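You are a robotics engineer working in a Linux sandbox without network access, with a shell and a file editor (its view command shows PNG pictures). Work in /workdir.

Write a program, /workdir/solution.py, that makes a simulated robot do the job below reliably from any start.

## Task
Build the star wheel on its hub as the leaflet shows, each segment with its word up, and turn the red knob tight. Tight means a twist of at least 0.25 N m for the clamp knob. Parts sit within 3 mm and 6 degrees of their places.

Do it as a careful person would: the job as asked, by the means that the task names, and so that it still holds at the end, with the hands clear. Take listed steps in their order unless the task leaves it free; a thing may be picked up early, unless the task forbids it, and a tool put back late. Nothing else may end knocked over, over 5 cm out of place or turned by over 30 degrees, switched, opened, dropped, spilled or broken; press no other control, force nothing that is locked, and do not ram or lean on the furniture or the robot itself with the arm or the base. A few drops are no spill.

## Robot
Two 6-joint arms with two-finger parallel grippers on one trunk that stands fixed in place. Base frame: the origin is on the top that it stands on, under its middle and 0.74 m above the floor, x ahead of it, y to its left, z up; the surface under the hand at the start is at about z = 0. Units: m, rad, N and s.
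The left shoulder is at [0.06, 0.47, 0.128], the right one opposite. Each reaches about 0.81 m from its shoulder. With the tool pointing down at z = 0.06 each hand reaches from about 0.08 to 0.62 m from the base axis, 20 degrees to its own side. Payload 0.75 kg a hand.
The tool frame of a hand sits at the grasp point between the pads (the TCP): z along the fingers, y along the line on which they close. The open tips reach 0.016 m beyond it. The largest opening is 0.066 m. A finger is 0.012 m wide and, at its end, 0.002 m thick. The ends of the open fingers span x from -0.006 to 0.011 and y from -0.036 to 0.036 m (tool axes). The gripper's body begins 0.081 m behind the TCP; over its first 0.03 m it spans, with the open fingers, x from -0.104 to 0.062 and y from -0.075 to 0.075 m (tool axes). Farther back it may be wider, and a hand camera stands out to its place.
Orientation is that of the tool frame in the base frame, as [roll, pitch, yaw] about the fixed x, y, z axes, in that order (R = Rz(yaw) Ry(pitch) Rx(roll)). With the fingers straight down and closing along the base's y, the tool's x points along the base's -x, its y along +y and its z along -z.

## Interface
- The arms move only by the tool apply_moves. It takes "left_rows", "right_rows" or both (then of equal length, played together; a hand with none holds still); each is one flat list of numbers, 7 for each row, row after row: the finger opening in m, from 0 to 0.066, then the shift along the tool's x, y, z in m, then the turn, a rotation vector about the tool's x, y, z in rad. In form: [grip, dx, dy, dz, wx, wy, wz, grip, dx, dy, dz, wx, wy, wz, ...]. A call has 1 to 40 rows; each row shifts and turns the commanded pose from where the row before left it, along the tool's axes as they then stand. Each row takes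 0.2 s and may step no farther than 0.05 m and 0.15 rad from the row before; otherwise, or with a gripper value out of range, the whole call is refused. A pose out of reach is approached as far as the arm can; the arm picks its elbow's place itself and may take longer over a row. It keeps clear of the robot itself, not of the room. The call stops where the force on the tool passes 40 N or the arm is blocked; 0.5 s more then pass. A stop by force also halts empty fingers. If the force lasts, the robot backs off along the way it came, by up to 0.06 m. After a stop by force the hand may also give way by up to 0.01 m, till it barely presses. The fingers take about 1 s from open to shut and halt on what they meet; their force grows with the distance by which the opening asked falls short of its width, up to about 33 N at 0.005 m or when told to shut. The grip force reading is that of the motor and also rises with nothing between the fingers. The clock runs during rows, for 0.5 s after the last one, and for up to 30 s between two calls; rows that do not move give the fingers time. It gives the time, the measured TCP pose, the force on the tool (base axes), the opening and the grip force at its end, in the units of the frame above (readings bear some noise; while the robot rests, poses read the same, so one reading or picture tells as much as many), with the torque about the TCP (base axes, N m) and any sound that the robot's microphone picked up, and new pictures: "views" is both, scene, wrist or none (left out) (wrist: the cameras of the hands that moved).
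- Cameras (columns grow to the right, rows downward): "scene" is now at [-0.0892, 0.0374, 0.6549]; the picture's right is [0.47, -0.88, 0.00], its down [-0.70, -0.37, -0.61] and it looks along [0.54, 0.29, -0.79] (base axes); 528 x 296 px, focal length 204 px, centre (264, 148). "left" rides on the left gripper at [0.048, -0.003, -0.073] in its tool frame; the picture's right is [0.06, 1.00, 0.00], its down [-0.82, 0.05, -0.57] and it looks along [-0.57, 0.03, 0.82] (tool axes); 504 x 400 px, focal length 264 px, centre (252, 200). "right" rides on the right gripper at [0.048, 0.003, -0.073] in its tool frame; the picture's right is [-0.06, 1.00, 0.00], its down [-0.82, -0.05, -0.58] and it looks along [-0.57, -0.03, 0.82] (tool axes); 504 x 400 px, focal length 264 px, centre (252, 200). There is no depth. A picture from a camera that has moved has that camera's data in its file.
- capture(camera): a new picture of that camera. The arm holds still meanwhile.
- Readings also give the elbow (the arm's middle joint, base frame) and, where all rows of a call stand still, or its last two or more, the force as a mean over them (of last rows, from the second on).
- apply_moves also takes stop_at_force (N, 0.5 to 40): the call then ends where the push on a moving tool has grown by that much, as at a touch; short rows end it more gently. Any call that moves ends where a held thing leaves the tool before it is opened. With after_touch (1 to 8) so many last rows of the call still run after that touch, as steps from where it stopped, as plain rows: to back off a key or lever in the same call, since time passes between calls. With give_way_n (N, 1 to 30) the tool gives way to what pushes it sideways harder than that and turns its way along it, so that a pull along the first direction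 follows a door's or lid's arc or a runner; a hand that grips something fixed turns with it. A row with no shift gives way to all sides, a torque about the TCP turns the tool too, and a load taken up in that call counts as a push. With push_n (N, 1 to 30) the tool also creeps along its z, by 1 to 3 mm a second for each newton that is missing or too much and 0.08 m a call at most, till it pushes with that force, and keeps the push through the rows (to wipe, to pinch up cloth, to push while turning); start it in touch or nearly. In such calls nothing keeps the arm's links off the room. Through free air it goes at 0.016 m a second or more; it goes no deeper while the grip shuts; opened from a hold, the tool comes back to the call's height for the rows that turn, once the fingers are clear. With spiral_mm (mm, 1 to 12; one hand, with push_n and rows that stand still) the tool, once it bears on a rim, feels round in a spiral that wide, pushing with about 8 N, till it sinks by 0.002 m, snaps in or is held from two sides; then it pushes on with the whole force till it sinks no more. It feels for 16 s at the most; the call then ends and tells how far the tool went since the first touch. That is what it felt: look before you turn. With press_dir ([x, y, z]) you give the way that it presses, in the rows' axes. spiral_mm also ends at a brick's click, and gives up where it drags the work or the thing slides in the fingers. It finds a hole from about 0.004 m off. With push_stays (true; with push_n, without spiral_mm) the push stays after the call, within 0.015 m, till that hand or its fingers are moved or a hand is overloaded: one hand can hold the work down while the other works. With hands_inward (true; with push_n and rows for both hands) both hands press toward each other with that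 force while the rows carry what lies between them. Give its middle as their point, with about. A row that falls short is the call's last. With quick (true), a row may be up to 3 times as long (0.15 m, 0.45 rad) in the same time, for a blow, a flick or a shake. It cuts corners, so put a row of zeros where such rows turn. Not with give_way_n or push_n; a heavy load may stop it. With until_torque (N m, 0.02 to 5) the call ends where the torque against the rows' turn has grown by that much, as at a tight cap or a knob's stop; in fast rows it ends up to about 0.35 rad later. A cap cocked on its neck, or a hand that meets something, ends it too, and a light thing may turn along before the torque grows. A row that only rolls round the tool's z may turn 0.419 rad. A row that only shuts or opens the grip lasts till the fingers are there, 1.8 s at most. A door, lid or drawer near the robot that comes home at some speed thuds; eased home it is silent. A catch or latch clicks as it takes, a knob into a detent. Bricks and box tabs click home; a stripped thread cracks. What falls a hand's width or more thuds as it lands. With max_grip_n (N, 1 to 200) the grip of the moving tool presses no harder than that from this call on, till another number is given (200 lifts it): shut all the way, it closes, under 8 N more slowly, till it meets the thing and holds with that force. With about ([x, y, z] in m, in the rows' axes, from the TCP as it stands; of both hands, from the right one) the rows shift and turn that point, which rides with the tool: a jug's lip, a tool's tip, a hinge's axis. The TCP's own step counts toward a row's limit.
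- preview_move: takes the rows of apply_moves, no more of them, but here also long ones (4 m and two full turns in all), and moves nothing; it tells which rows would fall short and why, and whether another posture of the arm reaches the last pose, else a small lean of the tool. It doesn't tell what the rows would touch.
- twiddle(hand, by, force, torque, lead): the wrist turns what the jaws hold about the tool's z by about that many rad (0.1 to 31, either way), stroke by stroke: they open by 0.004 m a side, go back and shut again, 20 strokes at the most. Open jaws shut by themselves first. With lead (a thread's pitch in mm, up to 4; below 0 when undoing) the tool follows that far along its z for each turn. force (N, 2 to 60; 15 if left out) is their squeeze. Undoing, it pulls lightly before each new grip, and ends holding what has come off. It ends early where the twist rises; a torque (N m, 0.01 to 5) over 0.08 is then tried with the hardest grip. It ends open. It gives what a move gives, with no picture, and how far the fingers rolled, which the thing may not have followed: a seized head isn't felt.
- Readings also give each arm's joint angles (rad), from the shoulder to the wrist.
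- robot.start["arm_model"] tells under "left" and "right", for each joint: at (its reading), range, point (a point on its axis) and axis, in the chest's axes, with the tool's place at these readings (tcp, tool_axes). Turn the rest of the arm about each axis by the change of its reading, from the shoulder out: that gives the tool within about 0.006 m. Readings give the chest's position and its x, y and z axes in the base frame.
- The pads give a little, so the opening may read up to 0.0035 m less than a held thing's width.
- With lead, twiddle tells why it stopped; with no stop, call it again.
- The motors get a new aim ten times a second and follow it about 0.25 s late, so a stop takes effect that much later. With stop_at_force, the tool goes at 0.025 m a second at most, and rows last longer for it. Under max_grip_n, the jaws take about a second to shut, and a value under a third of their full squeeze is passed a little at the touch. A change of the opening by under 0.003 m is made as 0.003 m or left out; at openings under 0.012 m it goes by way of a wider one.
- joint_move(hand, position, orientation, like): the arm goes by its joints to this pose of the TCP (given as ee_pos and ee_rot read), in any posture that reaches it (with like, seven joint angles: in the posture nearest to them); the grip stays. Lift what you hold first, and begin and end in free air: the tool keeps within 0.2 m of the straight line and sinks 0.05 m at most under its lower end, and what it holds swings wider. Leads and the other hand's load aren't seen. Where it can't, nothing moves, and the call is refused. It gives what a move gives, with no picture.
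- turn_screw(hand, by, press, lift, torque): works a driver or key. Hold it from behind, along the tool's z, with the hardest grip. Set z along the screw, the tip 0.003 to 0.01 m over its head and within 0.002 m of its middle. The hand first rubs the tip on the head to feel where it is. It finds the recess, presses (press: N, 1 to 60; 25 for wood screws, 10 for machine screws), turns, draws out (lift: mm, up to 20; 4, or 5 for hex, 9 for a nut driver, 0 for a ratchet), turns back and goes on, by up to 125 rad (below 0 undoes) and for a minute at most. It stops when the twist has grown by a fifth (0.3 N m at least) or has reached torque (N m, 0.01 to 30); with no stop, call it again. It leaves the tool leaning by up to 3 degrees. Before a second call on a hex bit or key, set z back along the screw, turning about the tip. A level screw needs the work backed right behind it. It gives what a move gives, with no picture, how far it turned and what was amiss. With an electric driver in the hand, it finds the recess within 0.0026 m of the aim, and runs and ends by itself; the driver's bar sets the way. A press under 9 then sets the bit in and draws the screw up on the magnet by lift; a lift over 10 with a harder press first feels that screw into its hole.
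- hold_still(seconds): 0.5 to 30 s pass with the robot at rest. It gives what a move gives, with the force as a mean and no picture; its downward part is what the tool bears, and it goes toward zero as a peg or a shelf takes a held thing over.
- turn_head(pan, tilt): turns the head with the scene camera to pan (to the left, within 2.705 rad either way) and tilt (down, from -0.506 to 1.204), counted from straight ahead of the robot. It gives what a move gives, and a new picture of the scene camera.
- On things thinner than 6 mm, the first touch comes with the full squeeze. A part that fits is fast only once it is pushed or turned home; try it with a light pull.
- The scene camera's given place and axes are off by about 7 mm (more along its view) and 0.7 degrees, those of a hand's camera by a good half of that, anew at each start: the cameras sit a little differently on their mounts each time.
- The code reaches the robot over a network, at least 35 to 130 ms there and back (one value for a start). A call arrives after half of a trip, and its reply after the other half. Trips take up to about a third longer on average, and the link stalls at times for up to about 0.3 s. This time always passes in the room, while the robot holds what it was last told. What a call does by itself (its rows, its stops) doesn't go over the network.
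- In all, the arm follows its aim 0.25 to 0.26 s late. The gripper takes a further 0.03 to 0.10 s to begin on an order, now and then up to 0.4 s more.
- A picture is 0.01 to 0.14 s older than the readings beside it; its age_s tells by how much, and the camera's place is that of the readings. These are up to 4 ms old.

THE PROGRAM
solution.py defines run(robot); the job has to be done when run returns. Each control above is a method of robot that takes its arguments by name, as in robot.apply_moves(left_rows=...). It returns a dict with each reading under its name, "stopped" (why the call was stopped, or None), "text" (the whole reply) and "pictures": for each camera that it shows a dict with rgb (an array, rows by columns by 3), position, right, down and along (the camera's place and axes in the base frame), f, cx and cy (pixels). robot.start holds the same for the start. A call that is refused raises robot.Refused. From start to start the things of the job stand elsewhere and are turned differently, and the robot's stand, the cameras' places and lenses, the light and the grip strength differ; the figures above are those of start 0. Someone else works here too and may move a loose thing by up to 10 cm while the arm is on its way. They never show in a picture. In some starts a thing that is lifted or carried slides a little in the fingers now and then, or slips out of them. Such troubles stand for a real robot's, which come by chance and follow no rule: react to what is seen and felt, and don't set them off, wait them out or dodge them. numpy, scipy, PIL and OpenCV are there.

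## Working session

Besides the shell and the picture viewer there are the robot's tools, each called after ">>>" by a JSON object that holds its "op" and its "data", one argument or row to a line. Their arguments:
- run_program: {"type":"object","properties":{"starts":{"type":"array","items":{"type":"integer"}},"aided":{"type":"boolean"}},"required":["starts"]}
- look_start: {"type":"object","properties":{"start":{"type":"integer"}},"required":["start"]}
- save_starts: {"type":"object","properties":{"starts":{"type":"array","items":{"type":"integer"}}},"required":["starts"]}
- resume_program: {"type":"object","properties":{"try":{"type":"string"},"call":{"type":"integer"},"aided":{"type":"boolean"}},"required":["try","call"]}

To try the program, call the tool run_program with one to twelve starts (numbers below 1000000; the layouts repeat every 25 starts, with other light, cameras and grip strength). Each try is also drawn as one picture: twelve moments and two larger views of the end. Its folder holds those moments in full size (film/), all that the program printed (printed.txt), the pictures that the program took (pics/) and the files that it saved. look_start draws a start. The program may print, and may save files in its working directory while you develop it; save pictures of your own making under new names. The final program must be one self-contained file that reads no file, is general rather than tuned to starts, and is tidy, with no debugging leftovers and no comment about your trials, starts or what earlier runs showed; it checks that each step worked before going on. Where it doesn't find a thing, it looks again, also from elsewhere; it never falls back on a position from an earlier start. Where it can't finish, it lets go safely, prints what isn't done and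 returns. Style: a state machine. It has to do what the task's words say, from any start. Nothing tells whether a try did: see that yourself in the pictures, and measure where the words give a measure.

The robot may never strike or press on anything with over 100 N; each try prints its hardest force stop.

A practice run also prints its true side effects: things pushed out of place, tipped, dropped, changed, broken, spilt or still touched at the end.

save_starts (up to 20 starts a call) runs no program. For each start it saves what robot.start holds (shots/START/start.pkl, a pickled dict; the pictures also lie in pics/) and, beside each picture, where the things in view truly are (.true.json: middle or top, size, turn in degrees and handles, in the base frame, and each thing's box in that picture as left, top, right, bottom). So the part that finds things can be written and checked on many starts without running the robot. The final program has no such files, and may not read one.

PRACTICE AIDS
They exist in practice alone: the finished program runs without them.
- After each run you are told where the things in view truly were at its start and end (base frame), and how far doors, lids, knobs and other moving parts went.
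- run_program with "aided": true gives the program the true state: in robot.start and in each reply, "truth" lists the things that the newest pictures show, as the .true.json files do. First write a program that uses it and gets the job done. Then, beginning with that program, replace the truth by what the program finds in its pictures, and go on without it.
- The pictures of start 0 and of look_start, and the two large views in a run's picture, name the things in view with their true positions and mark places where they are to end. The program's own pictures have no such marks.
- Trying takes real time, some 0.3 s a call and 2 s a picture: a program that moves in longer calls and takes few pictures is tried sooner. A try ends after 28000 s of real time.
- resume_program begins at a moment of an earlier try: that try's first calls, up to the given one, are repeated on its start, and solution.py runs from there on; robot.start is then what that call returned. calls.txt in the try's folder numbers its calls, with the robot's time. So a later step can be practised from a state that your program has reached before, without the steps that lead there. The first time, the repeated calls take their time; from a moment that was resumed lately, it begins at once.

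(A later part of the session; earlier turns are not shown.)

View /workdir/view/a.png

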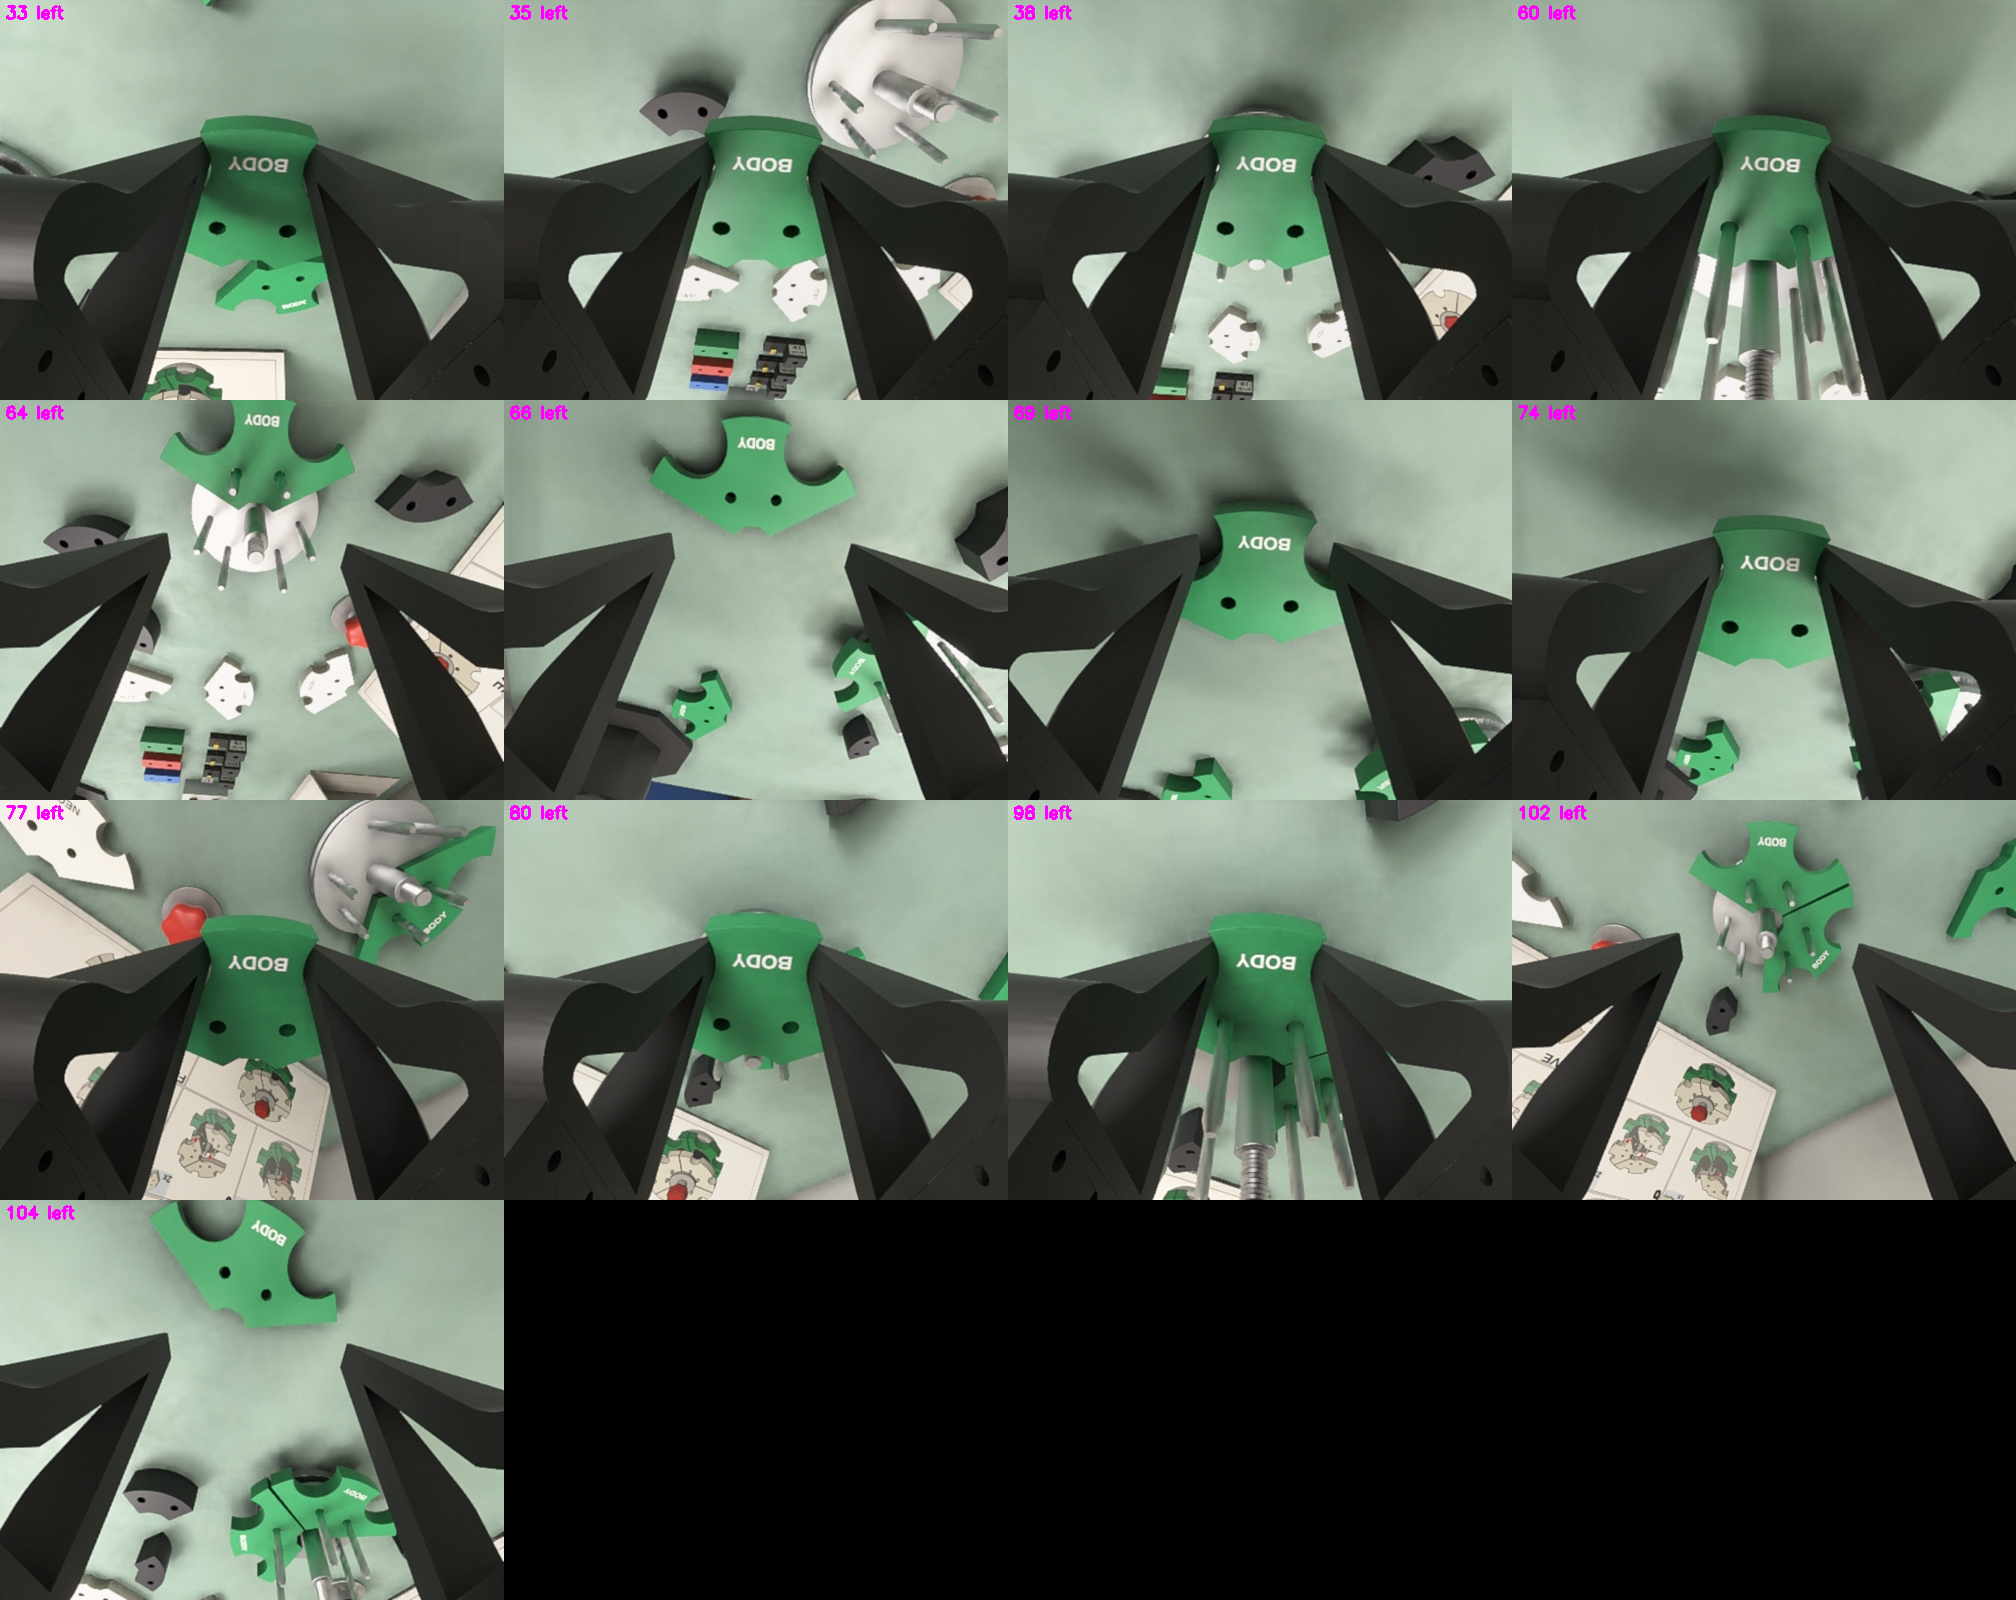

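```bash
cd /workdir && wc -l src/*.py exp/*.py tools/*.py && cat src/10_math.py src/20_shapes.py
```

```text
   141 src/10_math.py
   155 src/20_shapes.py
   130 src/30_vision.py
    73 src/35_spots.py
    89 src/40_world.py
    72 src/45_room.py
   115 src/50_arm.py
   103 src/60_bench.py
   151 src/70_hand.py
    18 src/95_debug.py
    17 exp/e1.py
    41 exp/e2.py
    25 exp/e3.py
    24 exp/e4.py
    17 exp/e5.py
    71 exp/e6.py
    25 exp/k2.py
    32 exp/kin.py
    38 exp/lib0.py
    28 exp/lib1.py
    98 exp/vis0.py
   107 tools/ba.py
    22 tools/common.py
    31 tools/kfit.py
    13 tools/lay.py
    24 tools/lay2.py
     7 tools/mont.py
    16 tools/t1.py
    13 tools/t10.py
    25 tools/t11.py
    28 tools/t12.py
    24 tools/t13.py
    21 tools/t2.py
    23 tools/t3.py
    19 tools/t4.py
    13 tools/t5.py
    18 tools/t6.py
    15 tools/t7.py
    41 tools/t8.py
    21 tools/t9.py
  1944 total
"""Builds the star wheel on its hub with the left arm and turns the clamp knob tight.

The scene camera finds the things roughly.  The hand camera measures them by their edges, and the same
measurements calibrate the arm.  Job, at the end of the file, is the state machine.
"""
import itertools

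import cv2
import numpy as np
from scipy.spatial.transform import Rotation

PI = np.pi
UP = np.array([0.0, 0.0, 1.0])
DOWN = np.diag([-1.0, 1.0, -1.0])


# ---------------------------------------------------------------- poses

def rot_x(a):
    c, s = np.cos(a), np.sin(a)
    return np.array([[1.0, 0, 0], [0, c, -s], [0, s, c]])


def rot_y(a):
    c, s = np.cos(a), np.sin(a)
    return np.array([[c, 0, s], [0, 1.0, 0], [-s, 0, c]])


def rot_z(a):
    c, s = np.cos(a), np.sin(a)
    return np.array([[c, -s, 0], [s, c, 0], [0, 0, 1.0]])


def rot_matrix(vector):
    return cv2.Rodrigues(np.array(vector, float))[0]


def rot_vector(R):
    return Rotation.from_matrix(R).as_rotvec()


def pose(R=np.eye(3), p=(0, 0, 0)):
    T = np.eye(4)
    T[:3, :3], T[:3, 3] = R, p
    return T


def flat(x, y, yaw, z=0.0):
    return pose(rot_z(yaw), (x, y, z))


def inverse(T):
    return pose(T[:3, :3].T, -T[:3, :3].T @ T[:3, 3])


def moved(T, dx=0.0, dy=0.0, dz=0.0):
    return pose(T[:3, :3], T[:3, 3] + (dx, dy, dz))


def apply(T, points):
    return points @ T[:3, :3].T + T[:3, 3]


def from_step(step):
    return pose(rot_matrix(step[3:]), step[:3])


def to_step(T):
    return np.r_[T[:3, 3], rot_vector(T[:3, :3])]


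def adjoint(T):
    """Carries a small step (shift, turn) from the frame T into the frame that T is given in."""
    x, y, z = T[:3, 3]
    A = np.zeros((6, 6))
    A[:3, :3] = A[3:, 3:] = T[:3, :3]
    A[:3, 3:] = np.array([[0, -z, y], [z, 0, -x], [-y, x, 0]]) @ T[:3, :3]
    return A


def heading(v):
    return np.arctan2(v[1], v[0])


def polar(r, a):
    return np.stack([r * np.cos(a), r * np.sin(a)], -1)


def length(v):
    return np.sqrt(np.sum(np.square(v), -1))


def at_height(xy, z):
    return np.column_stack([xy, np.broadcast_to(z, len(xy))])


# ---------------------------------------------------------------- the left arm's kinematics

SHOULDER = np.array([0.06, 0.47, 0.128])
UPPER_ARM = np.array([0.05955, 0.0, 0.3])
FOREARM, HAND = 0.3, 0.2
JOINT_LOW = np.array([-2.9, -1.72, 0.33, -2.9, 0.15, -2.9])
JOINT_HIGH = np.array([2.9, 1.13, 3.0, 2.9, 2.11, 2.9])


def chain(q):
    """The tool's pose, and each joint's place and axis."""
    waist = rot_z(-q[0])
    fore = waist @ rot_y(q[1] + q[2])
    rolled = fore @ rot_z(-q[3])
    R = rolled @ rot_y(q[4]) @ rot_z(-q[5])
    elbow = SHOULDER + waist @ rot_y(q[1]) @ UPPER_ARM
    wrist = elbow + FOREARM * fore[:, 2]
    places = np.array([SHOULDER, SHOULDER, elbow, wrist, wrist, wrist])
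    axes = np.array([-UP, waist[:, 1], waist[:, 1], -fore[:, 2], rolled[:, 1], -R[:, 2]])
    return pose(R, wrist + HAND * R[:, 2]), places, axes


def forward(q):
    return chain(q)[0]


def solve_joints(T):
    """Joint angles for a tool pose, elbow up; None if it is too far away."""
    w = T[:3, 3] - HAND * T[:3, 2] - SHOULDER
    upper, crank = length(UPPER_ARM), np.arctan2(UPPER_ARM[0], UPPER_ARM[2])
    c = (w @ w - upper ** 2 - FOREARM ** 2) / (2 * upper * FOREARM)
    if abs(c) > 1:
        return None
    bend = np.arccos(c)
    lean = np.arctan2(length(w[:2]), w[2]) - np.arctan2(FOREARM * np.sin(bend), upper + FOREARM * c)
    M = (rot_z(heading(w)) @ rot_y(lean + bend)).T @ T[:3, :3]
    return np.array([-heading(w), lean - crank, bend + crank, -np.arctan2(M[1, 2], M[0, 2]),
                     np.arccos(np.clip(M[2, 2], -1, 1)), -np.arctan2(M[2, 1], -M[2, 0])])


def jacobian(q, point):
    """How a point that rides with the tool shifts, and how the tool turns, with each joint."""
    _, places, axes = chain(q)
    return np.vstack([np.cross(axes, point - places).T, axes.T])


# ---------------------------------------------------------------- shapes of the things
# A thing's frame has z up from its underside; a wheel part has its origin on the wheel's axis, x outward.

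FOCAL = 264.0
SKIN = 0.0003


def slab_span(points, rays, z0, z1):
    """The stretch (0 to 1) of each ray that runs between two heights."""
    rise = np.where(np.abs(rays[:, 2]) < 1e-9, 1e-9, rays[:, 2])
    a, b = (z0 + SKIN - points[:, 2]) / rise, (z1 - SKIN - points[:, 2]) / rise
    return np.clip(np.minimum(a, b), 0, 1), np.clip(np.maximum(a, b), 0, 1)


def rim_edges(xy, normal, z0, z1, eye, both=True):
    """Points and directions on the two rims of an upright wall, where they show as separate edges."""
    near, far = (z1, z0) if eye[2] > (z0 + z1) / 2 else (z0, z1)
    tangent = at_height(normal[:, ::-1] * (-1, 1), 0.0)
    wall = np.sum((eye[:2] - xy) * normal, 1) * (z1 - z0) * FOCAL / length(eye - at_height(xy, near)) ** 2
    first, second = (wall < 0.3) | (wall > 2.7), (wall > 2.7) & both
    return [(at_height(xy[first], near), tangent[first]), (at_height(xy[second], far), tangent[second])]


def slab_distance(sideways, z, z0, z1):
    upward = np.maximum(z0 - z, z - z1)
    return np.hypot(np.maximum(sideways, 0), np.maximum(upward, 0)) + np.minimum(np.maximum(sideways, upward), 0)


class Prism:
    """An outline (anticlockwise) drawn up from z0 to z1, with round holes."""
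    CELL, HALF = 0.0004, 320

    def __init__(self, outline, z0, z1, holes=()):
        self.outline, self.z0, self.z1 = outline, z0, z1
        side = np.roll(outline, -1, 0) - outline
        self.middles, self.normals = outline + side / 2, side[:, ::-1] * (1, -1) / length(side)[:, None]
        ring = polar(1.0, np.arange(10) * PI / 5)
        self.hole_rims = np.reshape([np.array(hole) + HOLE_RADIUS * ring for hole in holes], (-1, 2))
        self.hole_ways = at_height(np.tile(ring[:, ::-1] * (1, -1), (len(holes), 1)), 0.0)
        mask = np.zeros((2 * self.HALF, 2 * self.HALF), np.uint8)
        cv2.fillPoly(mask, [np.round((outline / self.CELL + self.HALF) * 16).astype(np.int32)], 1, shift=4)
        outside, inside = (cv2.distanceTransform(m, cv2.DIST_L2, 5) for m in (1 - mask, mask))
        self.field = (outside - inside) * self.CELL

    def sideways(self, xy):
        cell = np.clip(np.round(xy / self.CELL) + self.HALF, 0, 2 * self.HALF - 1).astype(int)
        return self.field[cell[..., 1], cell[..., 0]]

    def distance(self, points):
        return slab_distance(self.sideways(points[..., :2]), points[..., 2], self.z0, self.z1)

    def edges(self, eye):
        facing = np.sum((eye[:2] - self.middles) * self.normals, 1) > 0
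        corners = self.outline[facing != np.roll(facing, 1)]
        heights = np.linspace(self.z0, self.z1, 3 + int((self.z1 - self.z0) / 0.005))[1:-1]
        found = rim_edges(self.middles, self.normals, self.z0, self.z1, eye)
        found += [(at_height(corners, z), np.tile(UP, (len(corners), 1))) for z in heights]
        if not self.z0 < eye[2] < self.z1:
            found.append((at_height(self.hole_rims, self.z1 if eye[2] > self.z0 else self.z0), self.hole_ways))
        return found

    def hides(self, points, eye):
        rays = eye - points
        t0, t1 = slab_span(points, rays, self.z0, self.z1)
        t = t0[:, None] + (t1 - t0)[:, None] * np.linspace(0, 1, 12)
        return (t1 > t0) & (self.sideways(points[:, None, :2] + t[..., None] * rays[:, None, :2]).min(1) < -0.0007)


class Rods:
    """Equal upright cylinders, with so many edge points on each flank and on each rim."""

    def __init__(self, radius, z0, z1, flank, rim, centres=((0.0, 0.0),), both_rims=True):
        self.radius, self.z0, self.z1, self.centres = radius, z0, z1, np.array(centres)
        self.heights, self.both_rims = np.linspace(z0, z1, 2 * flank + 1)[1::2], both_rims
        self.ring = polar(1.0, np.linspace(0, 2 * PI, rim, endpoint=False))

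    def distance(self, points):
        sideways = length(points[..., None, :2] - self.centres).min(-1) - self.radius
        return slab_distance(sideways, points[..., 2], self.z0, self.z1)

    def edges(self, eye):
        normals = np.tile(self.ring, (len(self.centres), 1))
        rims = np.repeat(self.centres, len(self.ring), 0) + self.radius * normals
        found = rim_edges(rims, normals, self.z0, self.z1, eye, self.both_rims)
        away = eye[:2] - self.centres
        seen = length(away) > max(1.2 * self.radius, 0.12 * abs(eye[2] - self.z1))
        for sign in (1, -1):
            angles = heading(away[seen].T) + sign * np.arccos(self.radius / length(away[seen]))
            xy = np.repeat(self.centres[seen] + polar(self.radius, angles), len(self.heights), 0)
            found.append((at_height(xy, np.tile(self.heights, seen.sum())), np.tile(UP, (len(xy), 1))))
        return found

    def hides(self, points, eye):
        rays = eye - points
        t0, t1 = slab_span(points, rays, self.z0, self.z1)
        start, run = points[None, :, :2] - self.centres[:, None], rays[:, :2]
        t = np.clip(-np.sum(start * run, -1) / (np.sum(run * run, 1) + 1e-12), t0, t1)
        return (t1 > t0) & (length(start + t[..., None] * run).min(0) < self.radius - SKIN)


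def line(a, b, n):
    return np.linspace(a, b, n, endpoint=False)


def arc(radius, a0, a1, n, centre=(0.0, 0.0)):
    return polar(radius, line(a0, a1, n)) + centre


def sector(rim, tip, n, corner, notch):
    """Closes half of a rim by its radial side and the notch round the post, and mirrors it."""
    half = np.vstack([rim, line(tip, corner, n), line(corner, notch, 3), line(notch, (notch[0], 0), 2)])
    return np.vstack([half, [(notch[0], 0)], (half * (1, -1))[:0:-1]])


def segment_outline(pocket_radius):
    pocket, span = polar(POCKET_CIRCLE, PI / 6), 1.0355
    mouth = np.arccos((WHEEL_RADIUS ** 2 + POCKET_CIRCLE ** 2 - pocket_radius ** 2) / (2 * WHEEL_RADIUS * POCKET_CIRCLE))
    first, last = (heading(polar(WHEEL_RADIUS, PI / 6 + a) - pocket) for a in (-mouth, mouth))
    rim = np.vstack([arc(WHEEL_RADIUS, 0, PI / 6 - mouth, 9), arc(pocket_radius, first, last - 2 * PI, 16, pocket),
                     arc(WHEEL_RADIUS, PI / 6 + mouth, span, 8)])
    return sector(rim, polar(WHEEL_RADIUS, span), 20, (0.0082, 0.0123), (0.014, 0.005))


def knob_outline():
    a = np.arange(48) * PI / 24
    return polar(0.0195 - 0.00144 * np.cos(6 * a), a)


WHEEL_RADIUS, POCKET_CIRCLE, HOLE_RADIUS = 0.0741, 0.0702, 0.00325
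HOLES = ((0.032, 0.01425), (0.032, -0.01425))
PINS = [(rot_z(k * 2 * PI / 3) @ (*hole, 0))[:2] for k in range(3) for hole in HOLES]
PIN_TOP, THREAD_TOP = 0.0815, 0.092
SEAT = {"green": 0.022, "spacer": 0.036, "white": 0.064, "knob": 0.076}
SOLIDS = {
    "green": [Prism(segment_outline(0.01915), 0, 0.014, HOLES)],
    "white": [Prism(segment_outline(0.0115), 0, 0.012, HOLES)],
    "spacer": [Prism(sector(arc(0.0458, 0, 0.727, 14), polar(0.0458, 0.727), 11, (0.0152, 0.0134), (0.0196, 0.0047)),
                     0, 0.028, HOLES)],
    "hub": [Rods(0.0488, 0, 0.022, 0, 72, both_rims=False), Rods(0.008, 0.022, 0.0725, 10, 12),
            Rods(0.0049, 0.0725, 0.0915, 5, 12), Rods(0.0029, 0.022, 0.078, 10, 0, PINS),
            Rods(0.0017, 0.078, PIN_TOP, 0, 6, PINS, both_rims=False)],
    "knob": [Rods(0.0287, 0, 0.0041, 0, 48), Rods(0.0095, 0.0041, 0.021, 3, 0), Prism(knob_outline(), 0.021, 0.034)],
}
MIDDLE = {"green": (0.041, 0, 0.007), "white": (0.041, 0, 0.006), "spacer": (0.031, 0, 0.014),
          "hub": (0, 0, 0.03), "knob": (0, 0, 0.017)}
EXTENT = {"green": 0.072, "white": 0.072, "spacer": 0.037, "hub": 0.065, "knob": 0.034}
PERIOD = {"green": 2 * PI, "white": 2 * PI, "spacer": 2 * PI, "hub": 2 * PI / 3, "knob": PI / 3}


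def middle(kind, T):
    return apply(T, np.array(MIDDLE[kind]))


LEAFLET_WIDTH, LEAFLET_HEIGHT, LEAFLET_RUN = 0.42, 0.265, 0.134
```

```bash
cd /workdir && cat src/30_vision.py src/35_spots.py
```

```text
# ---------------------------------------------------------------- edges in pictures

class View:
    """One picture.  Bodies are given to it as (kind, pose in the camera's frame)."""

    def __init__(self, picture):
        self.rgb = picture["rgb"].astype(np.float32)
        self.f, self.centre = picture["f"], np.array([picture["cx"], picture["cy"]]) - 0.5
        axes = np.column_stack([picture["right"], picture["down"], picture["along"]])
        self.camera = pose(Rotation.from_matrix(axes).as_matrix(), picture["position"])
        self.free = np.zeros(self.rgb.shape[:2], np.uint8)
        self.free[3:-3, 3:-3] = 1
        self.joints = self.field = None

    def project(self, points):
        return points[..., :2] / np.maximum(points[..., 2:], 0.01) * self.f + self.centre

    def lookup(self, image, uv):
        cell = np.clip(np.round(uv), 0, np.array(image.shape[1::-1]) - 1).astype(int)
        return image[cell[..., 1], cell[..., 0]]

    def normals(self, T, points, ways):
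        """Where edge points lie in the picture, their normals there, and how long a millimetre of edge looks."""
        uv = self.project(apply(T, points))
        run = self.project(apply(T, points + 0.001 * ways)) - uv
        size = length(run) + 1e-9
        return uv, run[:, ::-1] * (1, -1) / size[:, None], size

    def visible_edges(self, members, T, others=(), framed=True):
        """Edge points and directions, in the frame T, of bodies that are fixed in that frame."""
        points, ways = [], []
        for kind, place in members:
            eye = inverse(T @ place)[:3, 3]
            for solid in SOLIDS[kind]:
                for p, w in solid.edges(eye):
                    points.append(apply(place, p))
                    ways.append(w @ place[:3, :3].T)
        points, ways = np.vstack(points), np.vstack(ways)
        uv, _, size = self.normals(T, points, ways)
        keep = (size > 0.04 * np.median(size)) & ((self.lookup(self.free, uv) > 0) | (not framed))
        points, ways = points[keep], ways[keep]
        for kind, place in [(kind, T @ place) for kind, place in members] + list(others):
            seen, centre = apply(T, points), middle(kind, place)
            if np.any(length(np.cross(seen, centre)) < EXTENT[kind] * length(seen)):
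                local, eye = apply(inverse(place), seen), inverse(place)[:3, 3]
                keep = ~np.any([solid.hides(local, eye) for solid in SOLIDS[kind]], 0)
                points, ways = points[keep], ways[keep]
        return points, ways

    def edge_candidates(self, uv, normal, reach):
        """The offsets and strengths of the three strongest edges along each normal."""
        offsets = np.arange(-reach - 1.5, reach + 1.6, 0.5)
        profile = 0
        for k in (-1, 0, 1):
            grid = (uv + k * normal[:, ::-1] * (-1, 1))[:, None] + offsets[:, None] * normal[:, None]
            profile += cv2.remap(self.rgb, grid.astype(np.float32), None, cv2.INTER_LINEAR,
                                 borderMode=cv2.BORDER_REPLICATE) / 3
        step = length(profile[:, 4:] + profile[:, 3:-1] - profile[:, 1:-3] - profile[:, :-4]) / 2
        a, b, c = step[:, :-2], step[:, 1:-1], step[:, 2:]
        strength = np.where((b >= a) & (b > c) & (b > 10), b, 0)
        peaks = offsets[3:-3] + 0.25 * (a - c) / np.minimum(a - 2 * b + c, -1e-6)
        best = np.argsort(-strength, 1)[:, :3]
        return np.take_along_axis(peaks, best, 1), np.take_along_axis(strength, best, 1)

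    def sensitivity(self, T, points, normal):
        """How far each edge moves along its normal with a small step of the frame T."""
        seen = apply(T, points)
        slope = np.column_stack([normal, -np.sum(normal * seen[:, :2], 1) / seen[:, 2]]) * self.f / seen[:, 2:]
        slope = slope @ T[:3, :3]
        return np.hstack([slope, np.cross(points, slope)])

    def fit(self, members, guess, spread, others=(), reach=10):
        """Fits bodies to the edges, given a guess of their frame and its covariance."""
        T, prior = guess, np.linalg.inv(spread)
        for reach in [r for r in (16, 10, 7, 4, 3, 3) if r <= reach]:
            points, ways = self.visible_edges(members, T, others)
            if len(points) < 20:
                return Fit(guess, np.zeros((6, 6)), 0, 0.0)
            uv, normal, _ = self.normals(T, points, ways)
            offsets, strengths = self.edge_candidates(uv, normal, reach)
            trust, rows = strengths / (strengths + 25), np.arange(len(points))
            for width in np.array([0.45, 0.35, 0.27]) * reach:
                misses = offsets - np.sum((self.project(apply(T, points)) - uv) * normal, 1)[:, None]
                pick = np.argmax(trust / (1 + (misses / (2 * width)) ** 2), 1)
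                miss = misses[rows, pick]
                weight = trust[rows, pick] / (1 + (miss / width) ** 2) ** 2 / (0.5 + width) ** 2
                J = self.sensitivity(T, points, normal)
                information = J.T @ (J * weight[:, None])
                pull = J.T @ (weight * miss)
                step = np.linalg.solve(information + prior, pull - prior @ to_step(inverse(guess) @ T))
                T = T @ from_step(step)
        hits = np.any((np.abs(misses) < 1.0) & (strengths > 0), 1)
        unbiased = np.linalg.solve(information + 0.01 * prior, pull) - step
        return Fit(T, information, int(hits.sum()), hits.mean(), unbiased)

    def edge_field(self):
        """Each pixel's edge direction (doubled angle) and distinctness, as a complex number."""
        if self.field is None:
            smooth = cv2.GaussianBlur(self.rgb, (0, 0), 1.0)
            gradient = sum((cv2.Sobel(c, -1, 1, 0) + 1j * cv2.Sobel(c, -1, 0, 1)) ** 2 for c in cv2.split(smooth))
            gradient *= self.free / (np.abs(gradient) + 45.0 ** 2)
            self.field = cv2.GaussianBlur(gradient.real, (0, 0), 1.3) + 1j * cv2.GaussianBlur(gradient.imag, (0, 0), 1.3)
        return self.field

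    def sweep(self, members, guesses, radius, step):
        """The best match among world poses, each also shifted over the table by up to radius."""
        grid = np.arange(-round(radius / step), round(radius / step) + 1) * step
        shifts = at_height(np.array(list(itertools.product(grid, grid))), 0.0)
        shifts = shifts[length(shifts) <= radius + step / 2]
        seen_shifts, to_camera = (shifts @ self.camera[:3, :3]).astype(np.float32), inverse(self.camera)
        best = (-1.0, guesses[0])
        for guess in guesses:
            T = to_camera @ guess
            points, ways = self.visible_edges(members, T, framed=False)
            normal = self.normals(T, points, ways)[1]
            uv = self.project(apply(T, points).astype(np.float32) + seen_shifts[:, None])
            scores = (self.lookup(self.edge_field(), uv) @ (normal @ (1, -1j)) ** 2).real / max(len(points), 1)
            if scores.max() > best[0]:
                best = (scores.max(), moved(guess, *shifts[scores.argmax()]))
        return best


class Fit:
    """A fitted pose, what the picture tells about it, and how many of the edge points were met."""

    def __init__(self, T, information, hits, share, unbiased=np.zeros(6)):
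        self.T, self.information, self.hits, self.share = T, information, hits, share
        self.measured = T @ from_step(unbiased)


# ---------------------------------------------------------------- things by their colour

class Plan:
    """A picture laid flat on the table, its colours taken relative to the mat's."""
    CELL = 0.003
    BLOB = {"green": (0.027, 0.075), "white": (0.028, 0.075), "spacer": (0.018, 0.045), "knob": (0.016, 0.04),
            "hub": (0.045, 0.08)}

    def __init__(self, view, z):
        self.xy = np.stack(np.meshgrid(np.arange(-0.06, 0.8, self.CELL), np.arange(-0.25, 0.75, self.CELL),
                                       indexing="ij"), -1)
        uv = view.project(apply(inverse(view.camera), np.dstack([self.xy, np.full(self.xy.shape[:2], z)])))
        self.valid = view.lookup(view.free, uv) > 0
        colour = np.log(cv2.remap(view.rgb, uv.astype(np.float32), None, cv2.INTER_LINEAR) + 8)
        centre = self.valid & (np.abs(self.xy - (0.3, 0.2)).max(-1) < 0.25)
        red, green, blue = cv2.split(colour - np.median(colour[centre if centre.any() else ~self.valid], 0))
        light, greenness, redness = (red + green + blue) / 3, green - (red + blue) / 2, red - green
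        self.pale = self.valid & (greenness < -0.055) & (light > -0.6) & (redness < 0.5)
        self.mat = self.valid & (np.abs(greenness) < 0.055) & (light > -0.6)
        self.masks = {"green": greenness > 0.17, "knob": redness > 0.55, "spacer": (light < -0.5) & (greenness < 0.1) & (redness < 0.5),
                      "white": self.pale & (light > 0.15), "hub": self.pale & (light < 0.1)}

    def spots(self, kind, allowed):
        """The middles of patches of the right colour and size, with a score each."""
        mask = (self.masks[kind] & self.valid & allowed(self.xy)).astype(np.float32)
        inner, outer = np.array(self.BLOB[kind]) / self.CELL
        r = length(np.indices((2 * int(outer) + 9,) * 2).T - int(outer) - 4)
        kernel = (r < inner) / np.sum(r < inner) - 1.5 * ((r > outer) & (r < outer + 4)) / np.sum((r > outer) & (r < outer + 4))
        score = cv2.GaussianBlur(cv2.filter2D(mask, -1, kernel), (0, 0), inner / 4)
        found = []
        while score.max() > 0.25:
            peak = self.xy.reshape(-1, 2)[score.argmax()]
            found.append((float(score.max()), peak))
            score[length(self.xy - peak) < 2.2 * inner * self.CELL] = 0
        return found

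    def wall(self):
        """The foot of the wall on the left: a frame with x along it and y into it."""
        rows = [(xy[0, 0], xy[np.flatnonzero(row)[-1], 1]) for xy, row in zip(self.xy, self.opened(self.mat, 5))
                if row.any() and 0.2 < xy[0, 0] < 0.6]
        slope, y = robust_line(np.array(rows) - (0.35, 0))
        return flat(0.35, y + self.CELL / 2, np.arctan(slope))

    def leaflet(self, wall):
        """The middle of the leaflet's foot: a frame with x away from the robot; None if it isn't seen."""
        ahead = (self.xy[..., 0] > 0.35) & (self.xy[..., 1] < wall[1, 3] - 0.02)
        paper = cv2.morphologyEx((self.masks["white"] & ahead).astype(np.uint8), cv2.MORPH_CLOSE, np.ones((3, 3)))
        count, labels, stats, _ = cv2.connectedComponentsWithStats(self.opened(paper, 5))
        if count < 2 or stats[1:, cv2.CC_STAT_AREA].max() * self.CELL ** 2 < 0.02:
            return None
        paper = labels == 1 + stats[1:, cv2.CC_STAT_AREA].argmax()
        foot = np.array([xy[np.argmax(column)][::-1] for xy, column in zip(self.xy.swapaxes(0, 1), paper.T) if column.any()])
        slope, x = robust_line(foot)
        ends = foot[np.abs(foot[:, 1] - x - slope * foot[:, 0]) < 0.009, 0]
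        y = ends.min() + LEAFLET_WIDTH / 2
        return flat(x + slope * y, y, -np.arctan(slope))

    @staticmethod
    def opened(mask, size):
        return cv2.morphologyEx(mask.astype(np.uint8), cv2.MORPH_OPEN, np.ones((size, size)))


def robust_line(points):
    """Slope and intercept of the gently sloping line that most of the points lie on."""
    best = (0, None)
    for slope in np.linspace(-0.3, 0.3, 61):
        cuts = points[:, 1] - slope * points[:, 0]
        near = np.abs(cuts[:, None] - cuts) < 0.004
        if near.sum(1).max() > best[0]:
            best = (near.sum(1).max(), near[near.sum(1).argmax()])
    return np.polyfit(*points[best[1]].T, 1)
```

```bash
cd /workdir && cat src/40_world.py src/45_room.py src/50_arm.py
```

```text
# ---------------------------------------------------------------- where things are, and how the arm errs

MOUNT = pose(rot_matrix((-0.4898, -0.4607, 1.4589)), (0.0477, -0.0028, -0.0731))
FLAT_STEPS = [0, 1, 5]
PICTURE_NOISE = np.diag(np.square([0.0003] * 3 + [0.002] * 3))


class Survey:
    """Least squares over all sightings, for the places of things on the table and for the arm's errors:
    joint offsets (6), sag of the joints under the hand's weight (6) and the camera's seat (6)."""
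    EXPECTED = np.array([0] * 6 + [0, 0.007, 0.007, 0.02, 0.035, 0] + [0] * 6)
    SPREAD = np.array([0.025] * 6 + [1e-5, 0.01, 0.01, 0.03, 0.03, 1e-5] + [0.003] * 3 + [0.007] * 3)
    PLACE_SPREAD = np.array([0.03, 0.03, 0.3])

    def __init__(self):
        self.errors, self.places, self.sightings = self.EXPECTED.copy(), [], []
        self.covariance = np.diag(self.SPREAD ** 2)

    @staticmethod
    def levers(q):
        T = forward(q)
        return -jacobian(q, T[:3, 3] - 0.1 * T[:3, 2])[2]

    def joint_errors(self, q):
        return self.errors[:6] + self.errors[6:12] * self.levers(q)

    def mount(self):
        return MOUNT @ from_step(self.errors[12:])

    def tool(self, q):
        return forward(q + self.joint_errors(q))

    def joints(self, T):
        """The readings at which the tool truly has the pose T; None if the arm can't take it."""
        q = solve_joints(T)
        if q is not None:
            q = q - self.joint_errors(q)
        return q if q is not None and np.all((q > JOINT_LOW) & (q < JOINT_HIGH)) else None

    def camera(self, q, levers):
        """The camera's pose, and its step in the base frame with each error."""
        T, places, axes = chain(q + self.errors[:6] + self.errors[6:12] * levers)
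        T = T @ self.mount()
        turns = np.vstack([np.cross(places, axes).T, axes.T])
        return T, np.hstack([turns, turns * levers, adjoint(T)])

    def add_place(self, T):
        self.places.append(T)
        self.covariance = np.pad(self.covariance, (0, 3))
        self.covariance[-3:, -3:] = np.diag(self.PLACE_SPREAD ** 2)
        return len(self.places) - 1

    def model(self, camera, index):
        """A place in the camera's frame, its derivatives, and the unknowns that these belong to."""
        T, steps = camera
        J = np.hstack([-adjoint(inverse(self.places[index])) @ steps, np.eye(6)[:, FLAT_STEPS]])
        first = len(self.errors) + 3 * index
        return inverse(T) @ self.places[index], J, np.r_[:len(self.errors), first:first + 3]

    def predict(self, q, index):
        T, J, unknowns = self.model(self.camera(q, self.levers(q)), index)
        return T, J @ self.covariance[np.ix_(unknowns, unknowns)] @ J.T + PICTURE_NOISE

    def add_sighting(self, q, index, fit):
        information = np.linalg.solve(np.eye(6) + fit.information @ PICTURE_NOISE, fit.information)
        self.sightings.append((tuple(q), self.levers(q), index, inverse(fit.measured), information))

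    def solve(self, rounds=2):
        n = len(self.errors)
        for _ in range(rounds):
            H = np.diag(np.r_[self.SPREAD, np.tile(self.PLACE_SPREAD, len(self.places))] ** -2.0)
            pull = np.zeros(len(H))
            pull[:n] = (self.EXPECTED - self.errors) / self.SPREAD ** 2
            cameras = {}
            for age, (q, levers, index, measured, information) in enumerate(reversed(self.sightings)):
                if q not in cameras:
                    cameras[q] = self.camera(np.array(q), levers)
                T, J, unknowns = self.model(cameras[q], index)
                miss = to_step(measured @ T)
                settled = age > 0 or _ > 0
                weighted = J.T @ information / (1 + settled * (miss @ information @ miss) / 20)
                H[np.ix_(unknowns, unknowns)] += weighted @ J
                pull[unknowns] -= weighted @ miss
            self.covariance = np.linalg.inv(H)
            step = self.covariance @ pull
            self.errors += step[:n]
            self.places = [T @ flat(*d) for T, d in zip(self.places, step[n:].reshape(-1, 3))]


# ---------------------------------------------------------------- keeping clear

OPEN = 0.066
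PINCH = np.array([0.004, 0.0, 0.016])
HAND_BALLS = np.array(
    [(x, y, -0.095, 0.014) for x in (-0.01, 0.01) for y in np.linspace(-0.061, 0.061, 7)]
    + [(x, y, z, 0.018) for x, z in ((-0.088, -0.118), (-0.066, -0.13)) for y in (-0.017, 0.017)]
    + [(0.052, 0, -0.079, 0.011), (0.03, 0, -0.09, 0.012), (-0.035, 0, -0.125, 0.02), (0, 0, -0.125, 0.032),
       (0, 0, -0.165, 0.036), (0, 0, -0.205, 0.04)])
FINGER_POINTS = np.array([(x, y, PINCH[2] - h) for h in (0, 0.005, 0.01, 0.018, 0.028, 0.04, 0.055, 0.07)
                          for x in (-0.0005 - 0.34 * h, 0.004, 0.0086 + 0.27 * h) for y in (0.09 * h, 0.002 + 0.33 * h)])
ROBOT_FEET = [Rods(0.112, 0, 0.02, 0, 0, [SHOULDER[:2]]), Rods(0.08, 0, 0.08, 0, 0, [SHOULDER[:2]]),
              Rods(0.06, 0, 0.17, 0, 0, [SHOULDER[:2]]), Rods(0.05, 0, 0.02, 0, 0), Rods(0.03, 0, 1.0, 0, 0)]


def finger_points(opening):
    side = FINGER_POINTS + (0, opening / 2, 0)
    return np.vstack([side, side * (1, -1, 1)])


def body_points(kind):
    """Points round the outside of a thing."""
    found = []
    for solid in SOLIDS[kind]:
        ring = solid.outline[::4] if isinstance(solid, Prism) else solid.centres[0] + polar(solid.radius, line(0, 2 * PI, 12))
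        found += [at_height(ring, solid.z0), at_height(ring, solid.z1)]
    return np.vstack(found)


class Room:
    """The wall, the leaflet, the robot's own feet and the bodies on the table."""

    def __init__(self, wall, leaflet):
        self.wall, self.leaflet = wall, leaflet

    def furniture_distance(self, points):
        distance = -apply(inverse(self.wall), points)[..., 1]
        if self.leaflet is not None:
            x, y, z = np.moveaxis(apply(inverse(self.leaflet), points), -1, 0)
            ahead = (z * LEAFLET_RUN - x * LEAFLET_HEIGHT) / np.hypot(LEAFLET_RUN, LEAFLET_HEIGHT)
            outside = np.stack([ahead, np.abs(y) - LEAFLET_WIDTH / 2, z - LEAFLET_HEIGHT], -1)
            distance = np.minimum(distance, length(np.maximum(outside, 0)) + np.minimum(outside.max(-1), 0))
        return distance

    def distance(self, points, bodies=()):
        found = [self.furniture_distance(points)] + [solid.distance(points) for solid in ROBOT_FEET]
        for kind, T in bodies:
            if length(points - middle(kind, T)).min() < EXTENT[kind] + 0.07:
                local = apply(inverse(T), points)
                found += [solid.distance(local) for solid in SOLIDS[kind]]
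        return np.min(found, 0)

    def clearance(self, q, opening, bodies=(), load=None, floor=True):
        """The least gap between the arm at its true joint angles q and the room.  load: points that ride along."""
        T, places, _ = chain(q)
        tips = finger_points(opening) if load is None else np.vstack([finger_points(opening), load])
        points = apply(T, np.vstack([HAND_BALLS[:, :3], tips]))
        radii = np.pad(HAND_BALLS[:, 3], (0, len(tips)))
        gaps = self.distance(points, bodies) - radii
        heights = (points[:, 2] - radii)[:None if floor else len(HAND_BALLS)]
        corner = SHOULDER + rot_z(-q[0]) @ rot_y(q[1]) @ (UPPER_ARM * UP)
        links = self.furniture_distance(np.vstack([corner, line(places[2], places[3], 5)])) - 0.04
        upper_arm = length(points[:len(HAND_BALLS), None] - line(SHOULDER, corner, 8)) - HAND_BALLS[:, 3:] - 0.035
        return min(gaps.min(), heights.min(), links.min(), upper_arm.min())


def hand_pose(point, yaw, pitch=0.0, roll=0.0):
    """The tool's pose with its fingertips at a point: pointing down, then leant about its y and x."""
    R = rot_z(yaw) @ DOWN @ rot_y(pitch) @ rot_x(roll)
    return pose(R, np.array(point) - R @ PINCH)


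# ---------------------------------------------------------------- moving the arm

class Trouble(Exception):
    """A step didn't go as planned."""


def read_pose(reply, side="left"):
    return pose(Rotation.from_euler("xyz", reply[side + "_ee_rot"]).as_matrix(), reply[side + "_ee_pos"])


def rows_between(poses, grip):
    return [float(x) for a, b in zip(poses, poses[1:]) for x in (grip, *to_step(inverse(a) @ b))]


class Arm:
    """The left arm.  Its joints trail their command by a dead band, so the command leads them by as much."""
    DEAD_BAND = np.array([0.0055, 0.0115, 0.007, 0.0025, 0.0025, 0.006])

    def __init__(self, robot, survey):
        self.robot, self.survey, self.grip = robot, survey, OPEN
        self.bias = np.array([0, -0.008, -0.003, 0, 0, 0])
        self.read(robot.start)
        self.command = self.q.copy()

    def read(self, reply):
        self.reply, self.width, self.force = reply, reply["left_width"], np.array(reply["left_force"])
        q, T = np.delete(reply["left_joint angles"], 2), read_pose(reply)
        F, weight = forward(q), np.repeat([6.0, 1.0], 3)
        miss = np.r_[T[:3, 3] - F[:3, 3], rot_vector(T[:3, :3] @ F[:3, :3].T)] * weight
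        J = jacobian(q, F[:3, 3]) * weight[:, None]
        self.q = q + np.linalg.solve(J.T @ J + np.eye(6), J.T @ miss)

    @property
    def tool(self):
        return self.survey.tool(self.q)

    def play(self, commands, pace=1.0, **options):
        """Plays joint commands as rows.  Returns why the arm stopped short, or None."""
        steps = [self.command]
        for q in commands:
            turn = np.abs(q - steps[-1])
            size = to_step(inverse(forward(steps[-1])) @ forward(q))
            n = int(max(length(size[:3]) / 0.04, length(size[3:]) / 0.125, turn.max() / 0.14) / pace) + 1
            steps += list(np.linspace(steps[-1], q, n + 1)[1:])
        for first in range(0, len(steps) - 1, 40):
            chunk = steps[first:first + 41]
            self.read(self.robot.apply_moves(left_rows=rows_between([forward(q) for q in chunk], self.grip), **options))
            self.command = chunk[-1]
            stop = self.reply["stopped"] or ("out of reach" if "out of reach" in self.reply["text"] else None)
            if stop:
                self.command = self.q.copy()
                return stop
        return None

    def follow(self, path, pace=1.0, **options):
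        """Takes the joints along a path."""
        commands, last, lead = [], self.q, np.clip(self.command - self.q - self.bias, -self.DEAD_BAND, self.DEAD_BAND)
        for q in path:
            lead = np.clip(lead + 5 * (q - last), -self.DEAD_BAND, self.DEAD_BAND)
            commands.append(q + self.bias + lead)
            last = q
        stop = self.play(commands, pace, **options)
        if not stop:
            self.bias = np.clip(self.bias + 0.6 * (last - self.q), -0.035, 0.035)
        return stop

    def nudge(self, change, **options):
        """Moves the joints a little, first taking up the dead band of those that turn round."""
        way = np.sign(change) * np.clip(np.abs(change) / 0.001, 0, 1)
        slack = np.maximum(0.7 * self.DEAD_BAND - np.sign(change) * (self.command - self.q - self.bias), 0)
        return self.play([self.command + change + way * slack], **options)

    def miss(self, target, point):
        """The shift of a point of the tool, and the turn, that are lacking to a true pose."""
        T = self.tool
        return np.r_[apply(target, point) - apply(T, point), rot_vector(target[:3, :3] @ T[:3, :3].T)]

    def correction(self, miss, point):
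        """Joint changes that make up for a miss, sparing the joints with much friction."""
        weight = 1 / np.array([0.0002, 0.0002, 0.0006, 0.006, 0.006, 0.003])
        J = jacobian(self.q, apply(forward(self.q), point)) * weight[:, None]
        against = np.linalg.solve(J, miss * weight) * (self.command - self.q - self.bias) < 0
        cost = np.where(against, self.DEAD_BAND / 0.004, 0.3) / 0.004
        return np.linalg.solve(J.T @ J + np.diag(cost ** 2), J.T @ (miss * weight))

    def settle(self, target, point=PINCH, within=0.0006, tries=8):
        for _ in range(tries):
            miss = self.miss(target, point)
            if length(miss / (1, 1, 2, 25, 25, 15)) < within:
                return True
            if self.nudge(self.correction(miss, point)):
                raise Trouble("the hand met something")
        return False

    def set_grip(self, opening, **options):
        self.grip = opening
        self.play([self.command], **options)

    def look(self):
        view = View(self.robot.capture(camera="left")["pictures"]["left"])
        view.joints, view.camera = self.q, self.tool @ self.survey.mount()
        self.mask_fingers(view)
        return view

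    def mask_fingers(self, view):
        corners = np.array([(0.0086, 0, 0.016), (-0.0005, 0, 0.016), (-0.0243, 0.0062, -0.0535),
                            (0.0212, 0.0195, -0.0372)]) + (0, self.width / 2, 0)
        for side in (1, -1):
            front, back, heel, ridge = view.project(apply(inverse(self.survey.mount()), corners * (1, side, 1)))
            outline = [front, back, heel + 0.2 * (heel - back), heel + (side * 600, 80), ridge + (side * 600, -10), ridge]
            outline = [np.round(outline).astype(np.int32)]
            cv2.fillPoly(view.free, outline, 0)
            cv2.polylines(view.free, outline, True, 0, 7)
```

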